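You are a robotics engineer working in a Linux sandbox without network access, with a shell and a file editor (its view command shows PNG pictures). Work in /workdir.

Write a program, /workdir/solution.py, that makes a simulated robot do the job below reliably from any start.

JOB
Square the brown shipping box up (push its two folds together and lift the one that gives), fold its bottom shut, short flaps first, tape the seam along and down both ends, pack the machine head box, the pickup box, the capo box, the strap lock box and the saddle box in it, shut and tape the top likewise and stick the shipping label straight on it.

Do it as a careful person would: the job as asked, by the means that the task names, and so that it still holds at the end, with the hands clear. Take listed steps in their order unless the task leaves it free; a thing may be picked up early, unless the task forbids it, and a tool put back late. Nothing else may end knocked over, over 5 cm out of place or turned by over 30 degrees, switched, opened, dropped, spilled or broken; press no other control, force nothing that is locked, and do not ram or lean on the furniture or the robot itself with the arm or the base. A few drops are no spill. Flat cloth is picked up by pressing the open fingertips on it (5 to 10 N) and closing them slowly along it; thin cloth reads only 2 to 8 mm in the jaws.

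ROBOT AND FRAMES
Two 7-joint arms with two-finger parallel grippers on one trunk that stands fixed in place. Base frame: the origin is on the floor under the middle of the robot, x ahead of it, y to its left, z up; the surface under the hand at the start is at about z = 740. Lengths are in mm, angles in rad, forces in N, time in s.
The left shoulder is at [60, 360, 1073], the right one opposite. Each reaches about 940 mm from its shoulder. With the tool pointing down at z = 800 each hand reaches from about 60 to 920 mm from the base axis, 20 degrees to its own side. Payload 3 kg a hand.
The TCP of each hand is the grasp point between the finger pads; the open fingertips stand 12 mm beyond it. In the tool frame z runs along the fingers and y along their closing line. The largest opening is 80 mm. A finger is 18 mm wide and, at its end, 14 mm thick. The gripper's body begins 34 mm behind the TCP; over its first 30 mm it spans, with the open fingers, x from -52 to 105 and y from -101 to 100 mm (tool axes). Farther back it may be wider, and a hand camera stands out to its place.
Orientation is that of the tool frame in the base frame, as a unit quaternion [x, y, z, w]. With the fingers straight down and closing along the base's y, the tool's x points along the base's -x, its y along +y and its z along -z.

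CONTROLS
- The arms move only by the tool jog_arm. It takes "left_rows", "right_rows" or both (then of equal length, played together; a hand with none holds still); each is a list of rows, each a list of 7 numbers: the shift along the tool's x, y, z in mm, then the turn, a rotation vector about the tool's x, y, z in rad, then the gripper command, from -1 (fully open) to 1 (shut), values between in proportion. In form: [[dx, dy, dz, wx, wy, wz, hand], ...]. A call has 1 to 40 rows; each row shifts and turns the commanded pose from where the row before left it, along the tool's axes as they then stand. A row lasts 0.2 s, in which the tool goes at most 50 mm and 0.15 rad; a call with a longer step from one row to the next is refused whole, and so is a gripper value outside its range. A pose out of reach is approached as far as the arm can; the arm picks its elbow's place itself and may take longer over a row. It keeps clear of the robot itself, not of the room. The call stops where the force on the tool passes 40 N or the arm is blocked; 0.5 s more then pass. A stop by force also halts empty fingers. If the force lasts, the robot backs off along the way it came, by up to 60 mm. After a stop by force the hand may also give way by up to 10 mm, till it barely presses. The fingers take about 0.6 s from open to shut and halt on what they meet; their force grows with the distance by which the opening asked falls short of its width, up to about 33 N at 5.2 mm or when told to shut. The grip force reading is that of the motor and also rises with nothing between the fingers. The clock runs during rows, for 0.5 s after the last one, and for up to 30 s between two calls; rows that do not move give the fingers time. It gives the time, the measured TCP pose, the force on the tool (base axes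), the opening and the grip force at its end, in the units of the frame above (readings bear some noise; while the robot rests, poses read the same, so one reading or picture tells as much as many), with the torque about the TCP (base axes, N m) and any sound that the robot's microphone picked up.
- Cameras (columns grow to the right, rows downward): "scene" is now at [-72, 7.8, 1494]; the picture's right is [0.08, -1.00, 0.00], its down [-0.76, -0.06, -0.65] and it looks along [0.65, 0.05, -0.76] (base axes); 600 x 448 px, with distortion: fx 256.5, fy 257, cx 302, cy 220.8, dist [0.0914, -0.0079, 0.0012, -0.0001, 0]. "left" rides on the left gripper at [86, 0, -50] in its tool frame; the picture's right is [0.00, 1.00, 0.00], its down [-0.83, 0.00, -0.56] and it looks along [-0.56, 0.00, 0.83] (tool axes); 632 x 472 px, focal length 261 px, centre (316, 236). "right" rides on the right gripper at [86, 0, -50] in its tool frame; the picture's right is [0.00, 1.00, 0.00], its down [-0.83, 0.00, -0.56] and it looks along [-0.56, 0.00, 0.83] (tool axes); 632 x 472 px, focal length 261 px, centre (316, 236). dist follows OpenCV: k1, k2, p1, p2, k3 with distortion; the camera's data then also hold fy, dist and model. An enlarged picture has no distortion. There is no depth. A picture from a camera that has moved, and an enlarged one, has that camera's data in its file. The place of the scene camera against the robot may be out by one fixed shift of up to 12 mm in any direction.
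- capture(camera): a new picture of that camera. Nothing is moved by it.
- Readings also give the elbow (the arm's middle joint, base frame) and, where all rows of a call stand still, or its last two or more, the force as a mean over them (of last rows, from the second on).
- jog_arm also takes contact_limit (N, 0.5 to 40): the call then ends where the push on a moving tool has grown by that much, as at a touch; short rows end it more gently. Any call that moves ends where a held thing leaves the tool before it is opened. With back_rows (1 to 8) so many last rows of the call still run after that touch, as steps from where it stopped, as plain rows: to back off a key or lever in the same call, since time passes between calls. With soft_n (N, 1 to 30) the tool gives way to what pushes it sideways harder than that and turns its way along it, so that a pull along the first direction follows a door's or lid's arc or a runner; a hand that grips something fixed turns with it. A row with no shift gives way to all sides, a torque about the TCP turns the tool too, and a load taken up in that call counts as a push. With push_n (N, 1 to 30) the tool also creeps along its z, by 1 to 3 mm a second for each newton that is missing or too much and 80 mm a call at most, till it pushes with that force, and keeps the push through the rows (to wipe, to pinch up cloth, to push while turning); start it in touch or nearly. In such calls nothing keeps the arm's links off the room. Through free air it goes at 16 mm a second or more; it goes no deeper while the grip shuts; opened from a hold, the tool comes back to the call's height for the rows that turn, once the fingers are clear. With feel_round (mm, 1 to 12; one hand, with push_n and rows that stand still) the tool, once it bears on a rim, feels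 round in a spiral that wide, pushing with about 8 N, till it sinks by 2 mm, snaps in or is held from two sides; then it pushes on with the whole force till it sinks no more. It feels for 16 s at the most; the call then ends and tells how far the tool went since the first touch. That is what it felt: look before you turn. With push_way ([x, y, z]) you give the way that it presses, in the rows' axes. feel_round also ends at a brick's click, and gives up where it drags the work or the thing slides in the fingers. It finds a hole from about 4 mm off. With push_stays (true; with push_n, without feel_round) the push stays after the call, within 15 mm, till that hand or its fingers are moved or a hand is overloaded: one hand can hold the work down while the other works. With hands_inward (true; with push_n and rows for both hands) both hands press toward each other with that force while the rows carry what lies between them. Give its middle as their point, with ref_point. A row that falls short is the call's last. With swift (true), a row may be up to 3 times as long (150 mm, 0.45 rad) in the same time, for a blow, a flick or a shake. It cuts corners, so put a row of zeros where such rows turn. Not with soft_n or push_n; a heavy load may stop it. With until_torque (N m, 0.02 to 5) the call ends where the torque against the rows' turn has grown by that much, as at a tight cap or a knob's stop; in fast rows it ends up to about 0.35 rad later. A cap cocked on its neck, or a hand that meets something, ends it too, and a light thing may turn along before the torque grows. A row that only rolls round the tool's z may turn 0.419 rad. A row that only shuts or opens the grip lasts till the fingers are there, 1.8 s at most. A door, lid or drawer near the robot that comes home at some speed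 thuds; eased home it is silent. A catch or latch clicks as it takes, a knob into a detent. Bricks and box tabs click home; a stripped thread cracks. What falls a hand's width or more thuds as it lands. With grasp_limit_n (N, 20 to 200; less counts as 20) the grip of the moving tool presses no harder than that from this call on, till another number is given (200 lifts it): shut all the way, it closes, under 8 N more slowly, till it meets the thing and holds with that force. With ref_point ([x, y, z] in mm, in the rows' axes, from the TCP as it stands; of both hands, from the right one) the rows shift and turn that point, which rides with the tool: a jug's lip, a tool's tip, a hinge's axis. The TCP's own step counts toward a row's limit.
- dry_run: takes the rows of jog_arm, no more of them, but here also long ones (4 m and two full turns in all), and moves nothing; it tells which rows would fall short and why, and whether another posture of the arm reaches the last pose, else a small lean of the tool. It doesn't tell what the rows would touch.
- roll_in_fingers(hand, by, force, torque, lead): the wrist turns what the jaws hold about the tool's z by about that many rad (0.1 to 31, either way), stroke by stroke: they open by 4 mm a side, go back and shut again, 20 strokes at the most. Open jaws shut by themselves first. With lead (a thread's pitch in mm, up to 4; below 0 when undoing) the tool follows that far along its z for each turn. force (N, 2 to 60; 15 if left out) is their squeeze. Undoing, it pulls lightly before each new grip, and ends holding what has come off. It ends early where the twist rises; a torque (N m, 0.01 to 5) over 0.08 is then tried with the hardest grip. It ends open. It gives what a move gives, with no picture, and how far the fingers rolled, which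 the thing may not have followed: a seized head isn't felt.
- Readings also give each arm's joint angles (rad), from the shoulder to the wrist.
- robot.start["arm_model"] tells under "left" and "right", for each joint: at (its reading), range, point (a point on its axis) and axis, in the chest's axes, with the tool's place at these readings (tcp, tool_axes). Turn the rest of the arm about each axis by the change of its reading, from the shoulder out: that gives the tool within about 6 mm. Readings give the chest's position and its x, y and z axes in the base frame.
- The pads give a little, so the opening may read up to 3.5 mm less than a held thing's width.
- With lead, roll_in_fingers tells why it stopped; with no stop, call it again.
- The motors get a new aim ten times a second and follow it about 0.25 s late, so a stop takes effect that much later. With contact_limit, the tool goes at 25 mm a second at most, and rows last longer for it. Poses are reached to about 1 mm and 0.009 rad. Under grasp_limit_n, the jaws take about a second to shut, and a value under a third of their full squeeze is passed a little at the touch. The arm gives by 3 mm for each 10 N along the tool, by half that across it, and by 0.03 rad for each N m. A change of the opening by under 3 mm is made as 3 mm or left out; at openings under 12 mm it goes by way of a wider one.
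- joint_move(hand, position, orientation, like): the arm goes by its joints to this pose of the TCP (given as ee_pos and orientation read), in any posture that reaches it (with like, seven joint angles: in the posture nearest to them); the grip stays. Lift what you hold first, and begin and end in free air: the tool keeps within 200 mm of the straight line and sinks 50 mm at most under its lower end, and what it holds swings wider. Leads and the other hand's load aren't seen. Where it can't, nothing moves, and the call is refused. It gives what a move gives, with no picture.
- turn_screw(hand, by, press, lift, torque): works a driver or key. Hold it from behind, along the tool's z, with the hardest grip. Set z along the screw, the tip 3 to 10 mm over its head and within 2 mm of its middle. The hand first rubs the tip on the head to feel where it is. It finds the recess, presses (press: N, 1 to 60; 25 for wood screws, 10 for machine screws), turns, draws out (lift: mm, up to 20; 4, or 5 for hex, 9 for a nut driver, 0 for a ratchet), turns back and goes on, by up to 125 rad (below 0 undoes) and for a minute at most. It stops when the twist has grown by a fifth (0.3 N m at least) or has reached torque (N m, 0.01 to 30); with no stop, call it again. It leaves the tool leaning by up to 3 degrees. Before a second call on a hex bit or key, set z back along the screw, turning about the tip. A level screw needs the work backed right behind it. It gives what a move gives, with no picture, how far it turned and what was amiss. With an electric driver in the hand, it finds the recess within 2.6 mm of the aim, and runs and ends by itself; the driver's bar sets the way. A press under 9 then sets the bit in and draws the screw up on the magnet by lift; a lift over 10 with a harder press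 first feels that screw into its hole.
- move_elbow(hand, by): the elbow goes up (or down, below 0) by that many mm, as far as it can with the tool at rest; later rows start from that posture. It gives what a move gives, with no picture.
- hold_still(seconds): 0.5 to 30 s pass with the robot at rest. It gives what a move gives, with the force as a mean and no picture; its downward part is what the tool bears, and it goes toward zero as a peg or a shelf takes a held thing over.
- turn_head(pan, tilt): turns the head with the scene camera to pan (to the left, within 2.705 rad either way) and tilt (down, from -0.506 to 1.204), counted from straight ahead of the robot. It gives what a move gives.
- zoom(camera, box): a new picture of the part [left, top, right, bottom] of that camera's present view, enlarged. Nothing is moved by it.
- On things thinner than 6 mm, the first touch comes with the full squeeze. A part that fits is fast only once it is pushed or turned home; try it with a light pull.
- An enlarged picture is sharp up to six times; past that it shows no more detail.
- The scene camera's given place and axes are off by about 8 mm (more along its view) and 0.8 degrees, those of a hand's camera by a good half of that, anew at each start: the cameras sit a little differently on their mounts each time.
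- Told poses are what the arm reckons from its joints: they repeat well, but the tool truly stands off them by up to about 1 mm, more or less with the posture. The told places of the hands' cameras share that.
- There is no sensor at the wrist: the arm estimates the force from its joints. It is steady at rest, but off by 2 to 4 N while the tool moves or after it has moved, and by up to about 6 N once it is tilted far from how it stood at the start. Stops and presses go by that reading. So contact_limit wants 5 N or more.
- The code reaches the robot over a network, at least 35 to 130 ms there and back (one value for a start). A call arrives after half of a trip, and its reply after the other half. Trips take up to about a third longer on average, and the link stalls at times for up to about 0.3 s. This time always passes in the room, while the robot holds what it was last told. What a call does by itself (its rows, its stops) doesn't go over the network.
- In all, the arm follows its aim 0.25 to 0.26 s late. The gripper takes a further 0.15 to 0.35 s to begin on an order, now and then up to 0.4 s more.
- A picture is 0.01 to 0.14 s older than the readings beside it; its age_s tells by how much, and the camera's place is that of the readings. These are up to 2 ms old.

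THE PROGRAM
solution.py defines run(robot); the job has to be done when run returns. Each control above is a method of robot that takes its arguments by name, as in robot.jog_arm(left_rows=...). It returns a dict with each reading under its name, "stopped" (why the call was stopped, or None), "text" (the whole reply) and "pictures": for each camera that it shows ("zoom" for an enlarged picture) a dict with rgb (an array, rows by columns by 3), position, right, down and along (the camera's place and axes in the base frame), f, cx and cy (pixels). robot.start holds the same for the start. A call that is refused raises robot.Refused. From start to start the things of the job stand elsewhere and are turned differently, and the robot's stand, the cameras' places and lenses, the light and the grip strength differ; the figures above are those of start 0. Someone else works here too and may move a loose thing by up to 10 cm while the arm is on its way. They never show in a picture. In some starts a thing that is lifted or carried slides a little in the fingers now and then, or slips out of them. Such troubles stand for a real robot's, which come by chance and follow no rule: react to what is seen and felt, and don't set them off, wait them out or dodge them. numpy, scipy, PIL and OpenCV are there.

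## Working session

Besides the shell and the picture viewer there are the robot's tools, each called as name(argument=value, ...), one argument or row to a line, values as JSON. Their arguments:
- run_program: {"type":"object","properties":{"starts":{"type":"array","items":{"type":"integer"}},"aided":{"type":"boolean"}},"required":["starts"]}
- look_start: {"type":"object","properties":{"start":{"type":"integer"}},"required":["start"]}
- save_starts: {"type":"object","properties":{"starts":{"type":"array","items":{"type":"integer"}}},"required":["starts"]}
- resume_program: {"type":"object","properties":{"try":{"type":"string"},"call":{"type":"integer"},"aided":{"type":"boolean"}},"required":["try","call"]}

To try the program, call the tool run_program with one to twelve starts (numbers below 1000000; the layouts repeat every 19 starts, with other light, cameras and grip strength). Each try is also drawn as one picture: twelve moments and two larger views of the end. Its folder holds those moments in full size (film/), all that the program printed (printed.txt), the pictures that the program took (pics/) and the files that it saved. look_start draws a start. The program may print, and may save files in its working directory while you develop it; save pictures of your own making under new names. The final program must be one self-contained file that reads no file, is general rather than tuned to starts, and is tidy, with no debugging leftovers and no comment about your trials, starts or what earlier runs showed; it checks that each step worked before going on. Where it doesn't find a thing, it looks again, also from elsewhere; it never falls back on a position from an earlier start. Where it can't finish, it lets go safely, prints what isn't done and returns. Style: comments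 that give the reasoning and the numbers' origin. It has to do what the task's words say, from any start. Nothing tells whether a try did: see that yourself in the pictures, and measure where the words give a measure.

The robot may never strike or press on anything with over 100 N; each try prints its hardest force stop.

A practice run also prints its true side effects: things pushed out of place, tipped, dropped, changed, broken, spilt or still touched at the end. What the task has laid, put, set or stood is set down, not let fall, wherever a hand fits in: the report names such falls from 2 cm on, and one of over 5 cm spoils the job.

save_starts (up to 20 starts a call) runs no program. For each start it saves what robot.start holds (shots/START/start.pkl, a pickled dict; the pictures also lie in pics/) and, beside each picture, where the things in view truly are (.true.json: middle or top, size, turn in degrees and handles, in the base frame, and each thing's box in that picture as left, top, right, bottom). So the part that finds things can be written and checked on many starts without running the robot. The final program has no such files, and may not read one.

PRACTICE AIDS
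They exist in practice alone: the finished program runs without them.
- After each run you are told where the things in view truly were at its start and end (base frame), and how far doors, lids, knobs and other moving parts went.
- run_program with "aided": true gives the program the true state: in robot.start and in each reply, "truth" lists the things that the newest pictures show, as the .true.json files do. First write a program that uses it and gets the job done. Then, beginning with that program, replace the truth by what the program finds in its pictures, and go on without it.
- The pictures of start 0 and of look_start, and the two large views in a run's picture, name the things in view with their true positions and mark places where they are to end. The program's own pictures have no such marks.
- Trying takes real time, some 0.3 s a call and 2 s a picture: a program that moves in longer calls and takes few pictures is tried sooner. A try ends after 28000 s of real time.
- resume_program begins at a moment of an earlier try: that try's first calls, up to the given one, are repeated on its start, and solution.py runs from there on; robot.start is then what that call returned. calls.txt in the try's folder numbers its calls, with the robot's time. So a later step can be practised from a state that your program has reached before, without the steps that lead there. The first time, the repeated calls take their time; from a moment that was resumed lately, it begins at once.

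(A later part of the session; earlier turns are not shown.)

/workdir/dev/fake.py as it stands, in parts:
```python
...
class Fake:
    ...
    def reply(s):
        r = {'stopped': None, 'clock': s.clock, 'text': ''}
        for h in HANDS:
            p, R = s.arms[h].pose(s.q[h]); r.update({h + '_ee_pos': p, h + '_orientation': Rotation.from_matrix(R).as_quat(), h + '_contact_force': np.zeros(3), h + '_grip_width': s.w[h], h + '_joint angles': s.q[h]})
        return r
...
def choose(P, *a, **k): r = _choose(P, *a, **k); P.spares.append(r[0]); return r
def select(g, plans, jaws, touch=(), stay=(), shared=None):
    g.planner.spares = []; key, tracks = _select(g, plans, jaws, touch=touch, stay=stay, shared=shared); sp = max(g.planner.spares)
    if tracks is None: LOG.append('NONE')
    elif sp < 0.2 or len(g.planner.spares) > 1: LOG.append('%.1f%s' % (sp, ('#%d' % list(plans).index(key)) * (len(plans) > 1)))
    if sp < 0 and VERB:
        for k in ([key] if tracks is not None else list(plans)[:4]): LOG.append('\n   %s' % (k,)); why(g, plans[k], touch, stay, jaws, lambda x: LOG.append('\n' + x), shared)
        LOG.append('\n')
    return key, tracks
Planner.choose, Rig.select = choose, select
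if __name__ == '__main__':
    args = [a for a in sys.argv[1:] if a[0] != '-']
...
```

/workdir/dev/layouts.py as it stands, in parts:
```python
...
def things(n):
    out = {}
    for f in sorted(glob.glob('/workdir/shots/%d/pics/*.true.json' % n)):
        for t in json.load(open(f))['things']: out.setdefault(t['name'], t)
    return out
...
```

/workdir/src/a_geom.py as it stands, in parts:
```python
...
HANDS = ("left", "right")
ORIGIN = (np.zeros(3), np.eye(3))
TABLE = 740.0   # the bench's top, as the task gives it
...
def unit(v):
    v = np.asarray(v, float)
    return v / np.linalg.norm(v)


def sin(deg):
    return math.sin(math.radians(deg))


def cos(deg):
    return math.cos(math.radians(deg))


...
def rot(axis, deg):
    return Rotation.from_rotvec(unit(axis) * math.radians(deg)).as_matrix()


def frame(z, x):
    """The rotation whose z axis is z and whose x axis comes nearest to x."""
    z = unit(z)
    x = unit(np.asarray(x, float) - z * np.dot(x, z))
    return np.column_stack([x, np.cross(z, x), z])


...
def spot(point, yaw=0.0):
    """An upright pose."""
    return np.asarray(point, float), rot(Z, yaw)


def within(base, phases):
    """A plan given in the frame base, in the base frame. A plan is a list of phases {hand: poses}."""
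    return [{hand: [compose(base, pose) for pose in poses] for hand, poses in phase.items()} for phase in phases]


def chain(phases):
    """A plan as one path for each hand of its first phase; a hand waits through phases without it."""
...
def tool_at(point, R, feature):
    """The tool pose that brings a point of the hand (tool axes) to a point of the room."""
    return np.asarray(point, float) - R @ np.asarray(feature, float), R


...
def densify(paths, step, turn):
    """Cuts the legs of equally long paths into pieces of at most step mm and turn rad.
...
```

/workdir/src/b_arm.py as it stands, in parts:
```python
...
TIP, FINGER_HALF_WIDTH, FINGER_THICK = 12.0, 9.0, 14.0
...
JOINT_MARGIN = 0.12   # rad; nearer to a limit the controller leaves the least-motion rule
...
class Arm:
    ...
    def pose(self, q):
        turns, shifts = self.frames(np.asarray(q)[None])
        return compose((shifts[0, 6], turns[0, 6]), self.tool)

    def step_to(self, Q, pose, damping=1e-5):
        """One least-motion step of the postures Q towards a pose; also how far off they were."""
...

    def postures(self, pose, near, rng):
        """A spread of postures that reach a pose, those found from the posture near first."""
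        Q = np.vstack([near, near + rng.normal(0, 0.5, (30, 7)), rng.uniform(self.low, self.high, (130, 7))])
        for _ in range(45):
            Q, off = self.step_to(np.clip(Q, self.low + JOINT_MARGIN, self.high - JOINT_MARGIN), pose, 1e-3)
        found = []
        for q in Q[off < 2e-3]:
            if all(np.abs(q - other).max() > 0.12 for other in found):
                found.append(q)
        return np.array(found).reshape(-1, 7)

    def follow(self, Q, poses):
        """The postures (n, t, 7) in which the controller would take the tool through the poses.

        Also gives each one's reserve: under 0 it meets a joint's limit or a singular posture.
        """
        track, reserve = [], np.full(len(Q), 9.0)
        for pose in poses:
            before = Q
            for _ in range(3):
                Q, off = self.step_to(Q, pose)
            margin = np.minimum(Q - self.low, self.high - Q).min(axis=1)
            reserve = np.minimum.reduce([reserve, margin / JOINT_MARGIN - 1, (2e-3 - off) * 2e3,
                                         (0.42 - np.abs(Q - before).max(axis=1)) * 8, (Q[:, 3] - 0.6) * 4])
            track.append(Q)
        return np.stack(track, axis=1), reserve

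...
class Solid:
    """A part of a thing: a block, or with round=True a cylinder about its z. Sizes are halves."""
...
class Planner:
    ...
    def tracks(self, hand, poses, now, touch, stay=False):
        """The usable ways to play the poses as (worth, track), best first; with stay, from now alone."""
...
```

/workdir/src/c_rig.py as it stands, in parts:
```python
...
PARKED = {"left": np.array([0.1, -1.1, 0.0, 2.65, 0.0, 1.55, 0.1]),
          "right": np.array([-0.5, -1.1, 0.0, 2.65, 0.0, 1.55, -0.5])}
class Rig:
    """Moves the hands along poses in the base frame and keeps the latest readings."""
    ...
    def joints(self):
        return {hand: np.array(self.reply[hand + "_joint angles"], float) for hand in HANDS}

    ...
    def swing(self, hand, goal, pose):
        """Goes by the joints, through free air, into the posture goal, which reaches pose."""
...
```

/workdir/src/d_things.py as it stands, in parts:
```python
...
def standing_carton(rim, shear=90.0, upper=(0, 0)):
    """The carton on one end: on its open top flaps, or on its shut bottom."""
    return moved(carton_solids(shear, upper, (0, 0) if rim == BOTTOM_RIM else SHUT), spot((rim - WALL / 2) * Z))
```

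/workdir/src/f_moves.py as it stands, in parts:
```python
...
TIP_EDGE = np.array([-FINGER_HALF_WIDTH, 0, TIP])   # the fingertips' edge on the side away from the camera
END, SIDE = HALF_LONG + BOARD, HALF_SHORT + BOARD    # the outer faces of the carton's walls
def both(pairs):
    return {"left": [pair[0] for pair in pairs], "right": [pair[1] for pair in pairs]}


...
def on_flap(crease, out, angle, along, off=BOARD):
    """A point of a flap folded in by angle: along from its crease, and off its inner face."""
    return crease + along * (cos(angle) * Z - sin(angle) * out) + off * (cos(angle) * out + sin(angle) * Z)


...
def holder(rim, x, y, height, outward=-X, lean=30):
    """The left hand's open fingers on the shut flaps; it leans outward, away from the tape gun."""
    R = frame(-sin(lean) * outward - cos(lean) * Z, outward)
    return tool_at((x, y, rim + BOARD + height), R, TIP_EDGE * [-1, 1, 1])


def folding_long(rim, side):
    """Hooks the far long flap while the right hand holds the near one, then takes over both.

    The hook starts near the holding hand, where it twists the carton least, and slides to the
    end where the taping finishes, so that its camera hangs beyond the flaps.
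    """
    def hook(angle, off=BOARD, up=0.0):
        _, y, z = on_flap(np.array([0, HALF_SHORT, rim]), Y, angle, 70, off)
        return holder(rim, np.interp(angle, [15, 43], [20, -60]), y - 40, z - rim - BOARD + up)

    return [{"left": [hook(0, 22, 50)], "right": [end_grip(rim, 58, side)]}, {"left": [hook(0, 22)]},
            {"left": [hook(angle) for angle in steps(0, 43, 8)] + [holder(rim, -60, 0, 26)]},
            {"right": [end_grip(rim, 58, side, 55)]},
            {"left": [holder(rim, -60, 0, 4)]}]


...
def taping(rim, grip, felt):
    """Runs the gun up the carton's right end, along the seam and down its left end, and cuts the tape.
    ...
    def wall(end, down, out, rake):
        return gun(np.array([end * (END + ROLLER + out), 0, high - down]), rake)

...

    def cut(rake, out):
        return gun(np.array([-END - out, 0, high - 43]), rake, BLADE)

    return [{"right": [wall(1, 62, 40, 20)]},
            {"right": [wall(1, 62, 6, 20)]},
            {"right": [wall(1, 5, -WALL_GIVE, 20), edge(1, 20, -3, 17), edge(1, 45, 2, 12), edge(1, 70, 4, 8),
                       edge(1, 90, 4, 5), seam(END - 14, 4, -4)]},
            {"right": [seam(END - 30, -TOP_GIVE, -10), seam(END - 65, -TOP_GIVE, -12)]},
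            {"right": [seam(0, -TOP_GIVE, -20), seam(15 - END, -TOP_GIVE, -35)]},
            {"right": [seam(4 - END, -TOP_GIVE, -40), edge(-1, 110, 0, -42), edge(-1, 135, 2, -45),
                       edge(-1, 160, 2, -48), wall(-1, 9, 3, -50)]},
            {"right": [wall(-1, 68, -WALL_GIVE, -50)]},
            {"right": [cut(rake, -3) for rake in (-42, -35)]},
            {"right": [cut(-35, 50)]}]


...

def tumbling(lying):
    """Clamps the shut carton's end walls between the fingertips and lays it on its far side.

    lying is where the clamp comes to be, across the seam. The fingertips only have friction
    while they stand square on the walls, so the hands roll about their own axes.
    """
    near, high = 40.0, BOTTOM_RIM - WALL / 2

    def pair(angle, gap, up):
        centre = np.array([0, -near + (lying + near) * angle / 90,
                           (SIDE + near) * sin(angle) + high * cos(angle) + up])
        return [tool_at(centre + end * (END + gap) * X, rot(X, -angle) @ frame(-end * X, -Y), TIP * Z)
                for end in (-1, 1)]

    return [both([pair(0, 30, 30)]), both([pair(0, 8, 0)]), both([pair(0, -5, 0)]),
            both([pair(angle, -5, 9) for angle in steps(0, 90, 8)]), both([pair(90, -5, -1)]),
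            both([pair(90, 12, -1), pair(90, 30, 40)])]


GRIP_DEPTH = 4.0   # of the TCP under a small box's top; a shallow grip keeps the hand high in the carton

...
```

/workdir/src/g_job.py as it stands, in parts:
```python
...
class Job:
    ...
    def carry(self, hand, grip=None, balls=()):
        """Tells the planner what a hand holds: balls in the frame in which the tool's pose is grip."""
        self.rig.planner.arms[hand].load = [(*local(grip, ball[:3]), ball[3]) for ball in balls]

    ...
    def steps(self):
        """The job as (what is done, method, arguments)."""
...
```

View /tmp/m.png

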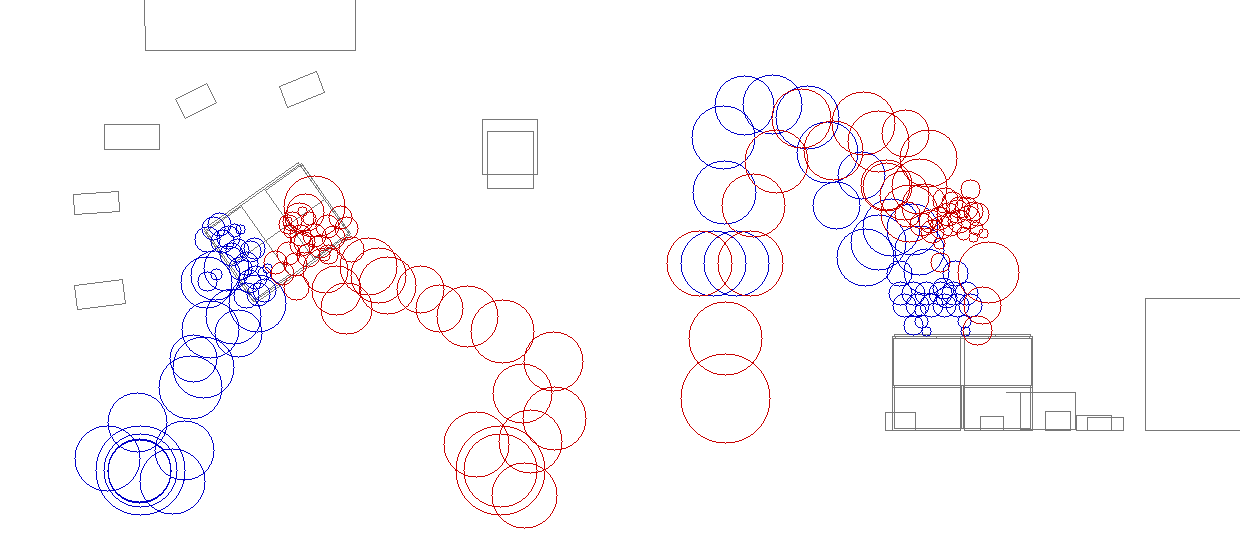

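```bash
cd /workdir; sed -i 's/\[seam(END - 30, -TOP_GIVE, -10), seam(END - 65, -TOP_GIVE, -12)\]/[seam(END - 60, -TOP_GIVE, -4)]/; s/\[20, -60\]/[20, -66]/; s/holder(rim, -60, 0/holder(rim, -66, 0/g' src/f_moves.py; DRAW=1 python3 dev/fake.py 6 -v
```

```text
L6 [5 -0.2#1 
   (-40, 40) 
     l res 2.9 (j7 0.77 ph1) clear 172 ph1 [carton 172 link4] q0 [ 1.1  0.9 -1.3  1.6  1.   2.  -2.8] 
     r res 2.3 (j5 0.69 ph4) clear 154 ph5 [carton 154 link4] q0 [-0.9  0.9  1.7  2.2 -2.2  0.6  1.4] 
     mutual -91 ph2 links 3 4 at [ 345.  120. 1270.] 
] [6 NONE 
   (42,) 
     l res -0.0 (j4 0.12 ph0) clear -127 ph5 [wall -127 link2] q0 [ 2.  -0.4 -2.1  2.9  2.   1.3 -1.7] 
     r res 1.9 (j2 0.52 ph5) clear 9 ph1 [tape gun 9 link6] q0 [-0.1  0.9  0.3  1.5  1.1  1.7 -0.9] 
     mutual 240 ph3 links 8 8 at [452. 177. 914.] 
 FAILED no posture of the arms serves for the move] clock 225 cpu 10
```

```bash
cd /workdir; cat > dev/study.py <<'E'
import sys; sys.argv = [sys.argv[0]] + sys.argv[1:]
exec(open('/workdir/dev/fake.py').read().split("if __name__")[0])
from multiprocessing import Pool
def scene(x, y, h, rim=BOTTOM_RIM, upper=SHUT, wall=545.):
    robot = Fake(6)
    for hand in HANDS: robot.q[hand] = PARKED[hand].copy(); robot.aim[hand] = robot.arms[hand].pose(PARKED[hand])
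    robot.start = dict(robot.start, **robot.reply()); job = Job(robot); T = job.things
    job.rig.room.wall = (np.array([0, wall, 0]), -Y); job.work = spot((x, y, TABLE), h)
    T[CARTON] = (job.work, standing_carton(rim, upper=upper)); T[TAPE_GUN] = (spot((x + 155, -262, 769), 2), GUN); T[SHIPPING_LABEL] = (spot((x + 145, -380, 815)), LABEL)
    T['leaflet'] = (spot([x + 350, 140, TABLE], -90), [Solid((0, 100, 132), (210, 100, 132))]); job.shear = 90.
    return job
def table(fn, rows, cols):
    with Pool(2) as p: res = p.starmap(fn, [(*r, c) for r in rows for c in cols])
    print(' ' * 12, ' '.join('%14s' % (c,) for c in cols))
    for i, r in enumerate(rows): print('%-12s' % (r,), ' '.join('%14s' % x for x in res[i * len(cols):(i + 1) * len(cols)]))
E
cat > /tmp/s1.py <<'E'
exec(open('/workdir/dev/study.py').read())
def tumb(axis, rolls, sense=1):
    half, other = (END, SIDE) if axis == 'u' else (SIDE, END)
    near, high, lying = 40., 136.5, 42.
    def pair(angle, gap, up):
        c = np.array([0, -near + (lying + near) * angle / 90, (other + near) * sin(angle) + high * cos(angle) + up])
        return [tool_at(c + end * (half + gap) * X, rot(X, -angle - r) @ frame(-end * X, -Y), TIP * Z) for end, r in zip((-1, 1), rolls)]
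    ph = [[pair(0, 30, 30)], [pair(0, -5, 0)], [pair(a, -5, 9) for a in steps(0, 90, 8)], [pair(90, 30, 40)]]
    T = ORIGIN if axis == 'u' else spot((0, 0, 0), -90 * sense)
    return within(T, [both([p if (axis == 'u' or sense > 0) else p[::-1] for p in q]) for q in ph])
def f(x, y, h):
    job = scene(x, y, h); out = []
    for axis, sense in (('u', 1), ('v', 1), ('v', -1)):
        job.rig.select({r: within(job.work, tumb(axis, r, sense)) for r in ((0, 0), (90, 90), (0, 90), (90, 0))}, {'left': 50, 'right': 50}, [CARTON]); s = max(job.rig.planner.spares); out.append('%4.1f' % s if s > -1 else '   .')
    return ' '.join(out)
table(f, [(x, y) for x in (380, 450, 535, 620) for y in (35, 85)], (-90, -70, -55, -40, -20, 0))
E
time python3 /tmp/s1.py
```

```text
                        -90            -70            -55            -40            -20              0
(380, 35)       .    .    .    .    .    .    .    .    .    .    .    .    .    .    .    .  0.0  0.3
(380, 85)     0.0    .    .    .    .    .    .    .    .    .    .    .    .  0.3 -0.1    .  0.8  0.6
(450, 35)       .    .    .    .    .    .    .    .    .    .    . -0.4    .  0.9  0.6    .  0.0  0.9
(450, 85)     0.0    .    .    .    .    .    .    .    .    .    .    .    .  1.4  1.1    .  0.8  0.8
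(535, 35)       .    .    .    .    .    .    .    .    .    .  0.9  0.2    .  1.4  1.5    . -0.3  0.9
(535, 85)     0.0    .    .    .    .    .    .    .    .    .  0.0 -0.3    .  1.5  1.5    .  0.8  0.8
(620, 35)       .    .    .    .    .    .    .    .    .    .    .    .    .  1.4  1.5    . -0.3  0.9
(620, 85)     0.0    .    .    .    .    .    .    .    .    .    .    .    .  1.4  1.3    .  0.8  0.8
real	1m11.504s
user	2m16.963s
sys	0m0.261s
```

```bash
cd /workdir; cat >> dev/study.py <<'E'
def trial(job, *calls):
    out = []
    for method, *a in calls:
        SP.clear()
        try: getattr(job, method)(*a); out.append('%4.1f' % min(SP))
        except Failed as e: out.append('  X%d' % len(SP)); break
    return ' '.join(out)
SP = []; _sel2 = Rig.select
def sel2(g, *a, **k): r = _sel2(g, *a, **k); SP.append(max(g.planner.spares)); return r
Rig.select = sel2
E
cat > /tmp/s1.py <<'E'
exec(open('/workdir/dev/study.py').read())
def f(x, y, rim, h):
    job = scene(x, y, h, rim, (0, 0))
    return trial(job, ('fold_flaps', rim), ('tape_seam', rim))
table(f, [(x, y, rim) for rim in (BOTTOM_RIM, TOP_RIM) for x, y in ((380, 85), (450, 85), (535, 35), (535, 85), (620, 85))], (-110, -90, -70, -55, -40, -25, -10))
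E
time python3 /tmp/s1.py
```

```text
                       -110            -90            -70            -55            -40            -25            -10
(380, 85, 187.0)             X1      -0.4   X1       0.0   X3      -0.5   X1             X2             X1             X1
(450, 85, 187.0)       0.2   X2       0.5   X3       0.5   X3       0.5   X3       0.5  0.4             X1             X1
(535, 35, 187.0)       0.5   X2       0.5   X3       0.5 -0.1       0.5  1.4             X1             X1             X1
(535, 85, 187.0)       0.5   X2       0.5   X2       0.5   X3       0.5 -0.1             X1             X1             X1
(620, 85, 187.0)       0.5   X2       0.5   X2       0.5   X3             X1             X1             X1             X1
(380, 85, 104.6)             X1      -0.1   X2       0.1   X1       0.4   X3       0.5   X3             X1             X1
(450, 85, 104.6)       0.4   X2      -0.1   X2       0.2   X2       0.5   X2       0.5   X3             X1             X1
(535, 35, 104.6)       0.5   X2      -0.2   X2      -0.1 -0.2       0.5 -0.4             X1             X1             X1
(535, 85, 104.6)       0.5   X2      -0.1   X2       0.2 -0.4       0.5 -0.5             X1             X1             X1
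(620, 85, 104.6)       0.5   X2      -0.1   X2       0.2   X3             X1             X1             X1             X1
real	1m36.186s
user	3m2.042s
sys	0m1.161s
```

```bash
cd /workdir; cat > /tmp/s1.py <<'E'
exec(open('/workdir/dev/study.py').read())
def f(x, y, rim, h):
    job = scene(x, y, h, rim); rig = job.rig; del job.things[TAPE_GUN]; job.carry('right', GUN_GRIP, GUN_BALLS); rig.planner.arms['right'].opening = 22; P = rig.planner
    T = within(job.work, taping(rim, GUN_GRIP, np.zeros(3))); now = rig.joints()
    dense, legs = densify({'right': [T[0]['right'][0]] + chain(T)['right']}, 30, .12)
    tr = P.tracks('right', dense['right'], now['right'], [CARTON]); a = max([t[1] for t in tr], default=-9)
    out = [a]
    for hold in (holder(rim, -66, 0, 0),):
        out.append(P.choose([{'left': within(job.work, [{0: [hold]}])[0][0], 'right': T[0]['right']}] + T[1:], now, [CARTON], shared=4)[0])
    best = -9
    for o in (Y, unit([-1, 1, 0])):
        hold = holder(rim, 0, 66, 0, o, 40)
        best = max(best, P.choose([{'left': within(job.work, [{0: [hold]}])[0][0], 'right': T[3]['right']}] + T[4:], now, [CARTON])[0])
    return ' '.join('%4.1f' % s if s > -1 else '   .' for s in out + [best])
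table(f, [(x, y, rim) for rim in (BOTTOM_RIM, TOP_RIM) for x, y in ((380, 85), (450, 85), (535, 35), (535, 85), (620, 85))], (-70, -55, -40, -25, -10, 5))
E
time python3 /tmp/s1.py
```

```text
multiprocessing.pool.RemoteTraceback: 
"""
Traceback (most recent call last):
  File "/tmp/s1.py", line 9, in f
    out.append(P.choose([{'left': within(job.work, [{0: [hold]}])[0][0], 'right': T[0]['right']}] + T[1:], now, [CARTON], shared=4)[0])
               ~~~~~~~~^^^^^^^^^^^^^^^^^^^^^^^^^^^^^^^^^^^^^^^^^^^^^^^^^^^^^^^^^^^^^^^^^^^^^^^^^^^^^^^^^^^^^^^^^^^^^^^^^^^^^^^^^^^^
  File "<string>", line 40, in choose
AttributeError: 'Planner' object has no attribute 'spares'
"""

The above exception was the direct cause of the following exception:

Traceback (most recent call last):
  File "/tmp/s1.py", line 15, in <module>
    table(f, [(x, y, rim) for rim in (BOTTOM_RIM, TOP_RIM) for x, y in ((380, 85), (450, 85), (535, 35), (535, 85), (620, 85))], (-70, -55, -40, -25, -10, 5))
    ~~~~~^^^^^^^^^^^^^^^^^^^^^^^^^^^^^^^^^^^^^^^^^^^^^^^^^^^^^^^^^^^^^^^^^^^^^^^^^^^^^^^^^^^^^^^^^^^^^^^^^^^^^^^^^^^^^^^^^^^^^^^^^^^^^^^^^^^^^^^^^^^^^^^^^^^^^
  File "<string>", line 13, in table
AttributeError: 'Planner' object has no attribute 'spares'

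real	0m2.662s
user	0m4.189s
sys	0m0.187s
```

```bash
cd /workdir; sed -i 's/^Planner.choose, Rig.select = choose, select/Planner.choose, Rig.select, Planner.spares = choose, select, []/' dev/fake.py; time python3 /tmp/s1.py
```

```text
                        -70            -55            -40            -25            -10              5
(380, 85, 187.0) -0.1 -0.4    .  1.4  1.5    .  1.5  0.4  0.1  1.5  0.9  0.3  0.3  0.0  0.3    .    .    .
(450, 85, 187.0) -0.0  1.2    .  1.4  1.2    .  1.4  0.7  0.3  0.8  1.0  0.3 -0.4 -0.2  0.2    .    .    .
(535, 35, 187.0)  1.5  1.5 -0.1  1.5  1.5  0.1  1.5  1.5  0.3 -0.5 -0.2  0.3    .    .    .    .    .  0.3
(535, 85, 187.0)  1.5  0.9    .  1.5  1.5 -0.4  1.5  1.4  0.3  0.3  0.2  0.3    .    .    .    .    .  0.3
(620, 85, 187.0)  1.5  1.5    .  1.2  1.5  0.3  1.5  1.5  0.3 -0.0 -0.1  0.3    .    .    .    .    .  0.3
(380, 85, 104.6)    .    .    .  0.5 -0.2    . -0.3  0.7    .  0.6  0.5  0.3    .    .    .    .    .    .
(450, 85, 104.6)    .    .    . -0.1 -0.1    .  1.5  1.4  0.3    .    .  0.3    .    .    .    .    .    .
(535, 35, 104.6)  0.4 -0.1  0.3  0.9  1.5  0.3  0.2  0.4  0.3    .    . -0.1    .    .    .    .    . -0.2
(535, 85, 104.6)  0.1 -0.2 -0.2 -0.1  1.5  0.3  0.8  1.1  0.3    .    .  0.3    .    .    .    .    .    .
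(620, 85, 104.6)  0.8  0.8    .  1.5  1.5  0.2 -0.0  0.3  0.3    .    .    .    .    .    .    .    .  0.3
real	0m40.030s
user	1m16.037s
sys	0m0.449s
```

```bash
cd /workdir; python3 - <<'E'
p='/workdir/src/b_arm.py'; s=open(p).read()
i=s.index('    def postures('); j=s.index('    def follow(')
s=s[:i]+'''    def postures(self, pose, near, rng):
        """A spread of postures that reach a pose: random ones drawn to it, then their neighbours."""
        Q = np.vstack([near, near + rng.normal(0, 0.5, (30, 7)), rng.uniform(self.low, self.high, (220, 7))])
        for rounds in (35, 12):
            for _ in range(rounds):
                Q, off = self.step_to(np.clip(Q, self.low + JOINT_MARGIN, self.high - JOINT_MARGIN), pose, 1e-3)
            Q = Q[off < 2e-3]
            Q = Q[~np.tril(np.abs(Q[:, None] - Q).max(axis=2) < 0.1, -1).any(axis=1)]
            if rounds == 12 or not len(Q):
                return Q
            Q = np.vstack([Q] + [Q + rng.normal(0, 0.35, Q.shape) for _ in range(4)])

'''+s[j:]
open(p,'w').write(s)
E
cat > /tmp/s2.py <<'E'
exec(open('/workdir/dev/study.py').read())
job = scene(450, 85, -40); arm = job.rig.planner.arms['right']; T = within(job.work, taping(BOTTOM_RIM, GUN_GRIP, np.zeros(3)))
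dense, legs = densify({'right': [T[0]['right'][0]] + chain(T)['right']}, 30, .12)
for k in range(3):
    t0=time.time(); Q = arm.postures(dense['right'][0], PARKED['right'], job.rig.planner.rng); t1=time.time(); tr, res = arm.follow(Q, dense['right']); print(len(Q), t1-t0, time.time()-t1, (res > 0).sum())
for t, r in sorted(zip(tr, res), key=lambda x: -x[1])[:14]: print('%.1f' % r, t[0], t[-1], t.min(0), t.max(0))
E
python3 /tmp/s2.py
```

```text
91 0.07022809982299805 0.05426621437072754 11
87 0.06275773048400879 0.04878592491149902 7
80 0.05751919746398926 0.046738624572753906 9
2.1 [-1.   1.3  1.4  2.1 -1.6  0.1  0.6] [ 0.2  0.5  1.3  2.2 -2.1  1.2  1.5] [-1.   0.4  1.2  2.1 -2.2  0.1  0.6] [ 0.3  1.3  1.8  2.4 -1.6  1.3  1.5]
1.4 [-0.7  0.9  1.1  1.8 -2.4 -0.3  1.7] [-1.  -0.3  2.3  2.1 -1.8  0.6  1.7] [-1.1 -0.3  1.1  1.8 -2.4 -0.3  1.4] [-0.7  1.   2.3  2.3 -1.7  0.8  1.8]
1.3 [ 2.4 -0.9 -2.1  1.8 -2.1 -0.3  1.4] [ 2.3  0.3 -1.   2.1 -1.7  0.5  1.7] [ 2.2 -1.  -2.1  1.8 -2.2 -0.3  1.4] [ 2.4  0.4 -1.   2.3 -1.7  0.7  1.8]
1.2 [-0.7  0.9  1.   1.8 -2.1 -0.3  1.4] [-0.8 -0.4  2.1  2.1 -1.7  0.5  1.7] [-1.  -0.5  1.   1.8 -2.2 -0.3  1.3] [-0.7  1.   2.1  2.3 -1.7  0.7  1.8]
1.2 [-1.   1.5  1.5  2.1 -1.7  0.3  0.5] [ 0.2  0.7  1.4  2.2 -2.1  1.3  1.4] [-1.   0.6  1.3  2.1 -2.2  0.3  0.5] [ 0.2  1.5  1.8  2.4 -1.7  1.4  1.4]
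0.5 [ 2.4 -0.9 -2.1  1.9 -1.9 -0.3  1.3] [ 2.5  0.4 -1.2  2.1 -1.7  0.4  1.7] [ 2.2 -1.  -2.1  1.9 -2.2 -0.3  1.2] [ 2.7  0.5 -1.2  2.3 -1.6  0.7  1.8]
0.5 [-0.7  0.9  1.1  1.8 -2.5 -0.3  1.8] [-1.1 -0.2  2.4  2.1 -1.8  0.6  1.7] [-1.2 -0.3  1.1  1.8 -2.5 -0.3  1.4] [-0.7  1.   2.4  2.3 -1.7  0.8  1.9]
0.3 [-1.6 -0.8  1.7  2.2  2.2  1.2 -1.6] [-0.4 -1.3  1.8  2.1  1.3  0.1 -0.5] [-1.6 -1.6  1.3  2.1  1.3 -0.  -1.6] [-0.4 -0.7  1.8  2.3  2.2  1.2 -0.5]
0.0 [-0.6  0.4  1.   2.1  1.7  0.4 -1.9] [-0.7 -1.   2.   1.8  2.4 -0.3 -1.9] [-0.7 -1.2  1.   1.7  1.7 -0.5 -2.1] [-0.5  0.4  2.   2.2  2.5  0.4 -1.8]
-0.0 [-1.   1.6  1.5  2.1 -1.7  0.4  0.5] [ 0.1  0.8  1.5  2.2 -2.2  1.4  1.4] [-1.   0.7  1.4  2.1 -2.3  0.4  0.5] [ 0.2  1.6  1.8  2.4 -1.7  1.5  1.4]
-0.2 [ 2.3 -1.  -1.9  2.1 -1.2 -0.1  0.3] [ 2.7  1.1 -1.4  2.3  0.3 -0.1  0.3] [ 2.2 -1.  -2.   2.1 -1.2 -0.5  0. ] [ 2.7  1.3 -1.4  2.5  0.3 -0.   0.6]
-0.3 [ 2.5 -0.4 -2.   2.1  1.7  0.3 -2. ] [ 2.5  1.  -1.1  1.8  2.2 -0.4 -1.7] [ 2.3 -0.4 -2.   1.8  1.7 -0.5 -2. ] [ 2.6  1.1 -1.1  2.3  2.3  0.5 -1.7]
-0.4 [ 2.3 -1.  -1.9  2.2 -0.9 -0.1  0.1] [ 2.7  1.1 -1.5  2.3 -0.1 -0.1  0.6] [ 2.2 -1.  -2.   2.2 -0.9 -0.5  0.1] [ 2.7  1.3 -1.5  2.5 -0.1 -0.   0.6]
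-0.6 [ 2.2 -1.  -1.7  2.3  0.3 -0.2 -1. ] [ 2.7  1.2 -1.3  2.2  1.2  0.  -0.5] [ 2.2 -1.  -1.7  2.2  0.3 -0.5 -1. ] [ 2.7  1.4 -1.2  2.5  1.2  0.1 -0.4]
```

```bash
cd /workdir; sed -i 's/(-70, -55, -40, -25, -10, 5))/(-45, -40, -35, -30, -25, -20))/; s/(535, 35), (535, 85), (620, 85))/(450, 130), (535, 35), (535, 85), (620, 85), (620, 140))/' /tmp/s1.py; time python3 /tmp/s1.py; cat > /tmp/s3.py <<'E'
exec(open('/workdir/dev/study.py').read())
def tumb(rolls, sense, dev=0):
    near, high, lying = 40., 136.5, 42.
    def pair(angle, gap, up):
        c = np.array([0, -near + (lying + near) * angle / 90, (END + near) * sin(angle) + high * cos(angle) + up])
        return [tool_at(c + end * (SIDE + gap) * X, rot(X, -angle - r) @ frame(-end * X, -Y), TIP * Z) for end, r in zip((-1, 1), rolls)]
    ph = [[pair(0, 30, 30)], [pair(0, -5, 0)], [pair(a, -5, 9) for a in steps(0, 90, 8)], [pair(90, 30, 40)]]
    return within(spot((0, 0, 0), -90 * sense), [both([p if sense > 0 else p[::-1] for p in q]) for q in ph])
def f(x, y, h):
    job = scene(x, y, h); out = []
    for sense in (1, -1):
        job.rig.select({r: within(job.work, tumb(r, sense)) for r in ((0, 0), (90, 90), (0, 90), (90, 0))}, {'left': 50, 'right': 50}, [CARTON]); s = job.rig.planner.spares; out.append('%4.1f#%d' % (max(s), np.argmax(s)) if max(s) > -1 else '     .')
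    return ' '.join(out)
if __name__ == '__main__': table(f, ((380, 85), (450, 85), (450, 130), (535, 35), (535, 85), (620, 85), (620, 140)), (-45, -40, -35, -30, -25, -20))
E
python3 /tmp/s3.py
```

```text
                        -45            -40            -35            -30            -25            -20
(380, 85, 187.0)  1.5  0.9    .  1.5  1.0  0.3  1.5  0.8  0.3  1.5  0.9  0.3  1.5  1.3  0.3  1.5  0.8  0.3
(450, 85, 187.0)  1.5  1.4  0.3  1.5  1.4  0.3  1.5  1.2  0.3  1.3  1.0  0.3  0.8  1.0  0.3  0.9  0.7  0.3
(450, 130, 187.0)  1.5  1.4    .  1.5  1.5  0.3  1.1  0.8  0.3  1.5  1.5  0.3  0.4  1.1  0.3  0.5  0.8  0.3
(535, 35, 187.0)  1.0  1.0  0.1  1.5  1.5  0.3  1.3  1.4  0.3  0.1  0.4  0.3 -0.5 -0.3  0.3 -0.2 -0.3  0.3
(535, 85, 187.0)  1.5  1.5  0.3  1.5  1.5  0.3  1.5  1.5  0.3  1.1  1.3  0.3  0.3  0.6  0.3 -0.1 -0.3  0.3
(620, 85, 187.0)  1.5  1.5  0.3  1.5  1.5  0.3  1.3  1.5  0.3  0.5  0.8  0.3 -0.0 -0.4  0.3 -0.1 -0.3  0.0
(620, 140, 187.0)  1.5  1.5  0.3  1.0  1.3  0.3  1.5  1.5  0.3  1.4  1.2  0.3  0.6  0.5  0.3    .    .  0.2
(380, 85, 104.6)  1.5  0.4    .  1.5  0.7    .  1.5  0.7  0.2  1.4  1.0  0.3  0.6  0.5  0.3 -0.3 -0.3  0.3
(450, 85, 104.6)  1.5  1.2  0.3  1.5  1.4  0.3  1.0  1.0  0.3  0.4  0.4  0.3    .    .  0.3    .    .  0.2
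(450, 130, 104.6)  1.5  0.6    .  1.5  0.6    .  1.5  0.9  0.0  0.8  0.6  0.3 -0.3 -0.4  0.3 -0.3    .  0.3
(535, 35, 104.6)  1.3  1.2  0.3  0.3  0.4  0.2 -0.2 -0.3  0.3    .    .  0.3    .    .  0.0    .    .    .
(535, 85, 104.6)  1.5  1.5  0.3  1.1  1.0  0.3  0.1  0.2  0.3 -0.2    .  0.3    .    .  0.3    .    . -0.3
(620, 85, 104.6)  1.3  1.2  0.3  0.6  0.5  0.3 -0.2 -0.3  0.3    .    .  0.3    .    . -0.3    .    .    .
(620, 140, 104.6)  0.7  0.5  0.3  1.3  1.3  0.3  0.3  0.5  0.3 -0.3 -0.5  0.3    .    . -0.3    .    .    .
                        -45            -40            -35            -30            -25            -20
(380, 85)     -0.4#3 -0.5#3       .      .       .      .       .      .   0.0#2 -0.4#0   0.3#0 -0.1#0
(450, 85)          . -0.2#1  -0.1#0      .   0.5#0  0.2#2   0.9#0  0.6#1   1.1#0  0.9#1   1.4#0  1.1#1
(450, 130)    -0.2#3 -0.1#1       .      .  -0.1#0 -0.5#3  -0.3#3 -0.3#2       .      .       .      .
(535, 35)     -0.3#2 -0.2#1   0.9#0  0.6#1   1.5#0  1.4#1   1.5#0  1.5#1   1.5#0  1.5#1   1.4#0  1.5#1
(535, 85)          .      .   0.2#0 -0.1#2   1.1#0  0.8#1   1.5#0  1.5#1   1.5#0  1.5#1   1.5#0  1.5#1
(620, 85)          .      .       .      .       .      .   0.9#0  0.7#1   1.3#0  1.3#1   1.4#0  1.3#1
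(620, 140)         .      .       .      .       .      .       .      .       .      .       .      .
real	1m21.370s
user	2m30.908s
sys	0m0.320s
```

```bash
cd /workdir; cat > /tmp/s4.py <<'E'
exec(open('/workdir/dev/study.py').read())
def eg(rim, angle, side, t, back=0.0):
    crease = np.array([HALF_LONG - 12, -HALF_SHORT, rim]); way = on_flap(0, -Y, angle, 1, 0); R = frame(-cos(t) * X - sin(t) * way, side * way)
    return on_flap(crease, -Y, angle, 55, BOARD / 2) - back * R[:, 2], R
def f(x, y, rim, h):
    job = scene(x, y, h, rim, (0, 0)); out = []; P = job.rig.planner; now = job.rig.joints(); P.arms['right'].opening = 20
    for t in (15, 25, 35):
        out.append(max(P.choose(within(job.work, [{'right': [eg(rim, 0, s, t, 55)] + [eg(rim, a, s, t) for a in steps(0, 58, 10)] + [eg(rim, 58, s, t, 55)]}]), now, [CARTON])[0] for s in (-1,)))
    return ' '.join('%4.1f' % s if s > -1 else '   .' for s in out)
table(f, [(x, y, rim) for rim in (BOTTOM_RIM, TOP_RIM) for x, y in ((380, 85), (450, 85), (535, 35), (535, 85), (620, 85), (620, 140))], (-50, -45, -40, -35, -30, -25))
E
python3 /tmp/s4.py
```

```text
                        -50            -45            -40            -35            -30            -25
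(380, 85, 187.0)  1.5  1.5  0.9  1.5  0.7    .  1.2    .    .    .    .    .    .    .    .    .    .    .
(450, 85, 187.0)  1.5  1.5  0.9  1.5  0.7    .  1.2    .    .    .    .    .    .    .    .    .    .    .
(535, 35, 187.0)  1.5  1.5    .  1.4    .    .    .    .    .    .    .    .    .    .    .    .    .    .
(535, 85, 187.0)  1.5  1.0    .  1.0    .    .    .    .    .    .    .    .    .    .    .    .    .    .
(620, 85, 187.0)    .    .    .    .    .    .    .    .    .    .    .    .    .    .    .    .    .    .
(620, 140, 187.0)    .    .    .    .    .    .    .    .    .    .    .    .    .    .    .    .    .    .
(380, 85, 104.6)  1.3  1.5  0.2  1.5  0.6    .  1.2    .    .    .    .    .    .    .    .    .    .    .
(450, 85, 104.6)  1.3  1.5  0.2  1.5  0.6    .  1.2    .    .    .    .    .    .    .    .    .    .    .
(535, 35, 104.6)  0.5  1.1    .  0.5    .    .    .    .    .    .    .    .    .    .    .    .    .    .
(535, 85, 104.6)  1.3  0.5    .  0.1    .    .    .    .    .    .    .    .    .    .    .    .    .    .
(620, 85, 104.6)    .    .    .    .    .    .    .    .    .    .    .    .    .    .    .    .    .    .
(620, 140, 104.6)    .    .    .    .    .    .    .    .    .    .    .    .    .    .    .    .    .    .
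```

```bash
cd /workdir
python3 - <<'E'
p='/workdir/src/f_moves.py'; s=open(p).read()
i=s.index('def tumbling('); j=s.index("GRIP_DEPTH =")
s=s[:i]+'''def turning(high, by):
    """Turns the carton, which is that high, on the spot between the open fingers of both hands."""
    def pair(angle, gap, up=0.0):
        return [tool_at(rot(Z, angle) @ (end * (END + gap) * X + (high - 22 + up) * Z),
                        rot(Z, angle) @ frame(-Z, end * X), TIP_EDGE) for end in (-1, 1)]

    return [both([pair(0, 18, 90)]), both([pair(0, 18)]), both([pair(angle, 0) for angle in steps(0, by, 6)]),
            both([pair(by, 12), pair(by, 12, 70)])]


def flipping(sense):
    """Clamps the carton's long walls between the open fingertips and turns it end over end.

    The fingertips only have friction within 8 degrees of square to the wall. They clamp as near the open
    end as the hands' cameras allow, so that the wrists are still clear of the bench when it is over.
    """
    low, high = 109.0, BOTTOM_RIM + BOARD

    def pair(angle, gap, up):
        roll, pitch = rot(Y, sense * angle), 7 * cos(angle) * abs(cos(angle))
        centre = (END * sin(angle) + max(low * cos(angle), (low - high) * cos(angle)) + up) * Z
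        return [tool_at(centre + out * (SIDE + gap + FINGER_HALF_WIDTH * abs(sin(pitch))),
                        roll @ frame(-cos(pitch) * out - sin(pitch) * Z, -Z), TIP * Z) for out in (Y, -Y)]

    return [both([pair(0, 30, 70)]), both([pair(0, 8, 0)]), both([pair(0, -5, 0)]),
            both([pair(angle, -5, 10) for angle in steps(0, 180, 8)]), both([pair(180, -5, -1)]),
            both([pair(180, 12, -1), pair(180, 30, 70)])]


'''+s[j:]
open(p,'w').write(s)
E
cat > /tmp/s3.py <<'E'
exec(open('/workdir/dev/study.py').read())
def f(x, y, h):
    job = scene(x, y, h); out = []
    for sense in (1, -1):
        job.rig.select({0: within(job.work, flipping(sense))}, {'left': 80, 'right': 80}, [CARTON]); s = max(job.rig.planner.spares); out.append('%4.1f' % s if s > -1 else '   .')
    return ' '.join(out)
if __name__ == '__main__': table(f, ((380, 50), (380, 85), (450, 50), (450, 85), (535, 50), (535, 85), (620, 50), (620, 85)), (-35, -28, -20, -12, -4, 4))
E
python3 /tmp/s3.py
```

```text
                        -35            -28            -20            -12             -4              4
(380, 50)            .    .         .    .         .    .      -0.2    .         .    .         .    .
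(380, 85)            .    .         .    .         .    .      -0.1    .         .    .         .    .
(450, 50)            .    .      -0.1    .      -0.2    .      -0.2    .         .    .         .    .
(450, 85)            .    .       0.3    .       0.0    .      -0.1    .         .    .         .    .
(535, 50)          0.3    .      -0.1    .      -0.2    .      -0.2    .         .    .         .    .
(535, 85)          0.3    .       0.3    .       0.0    .      -0.1    .         .    .         .    .
(620, 50)          0.3    .      -0.1    .      -0.2    .      -0.2    .         .    .         .    .
(620, 85)          0.3    .       0.3    .       0.0    .      -0.1    .         .    .         .    .
```

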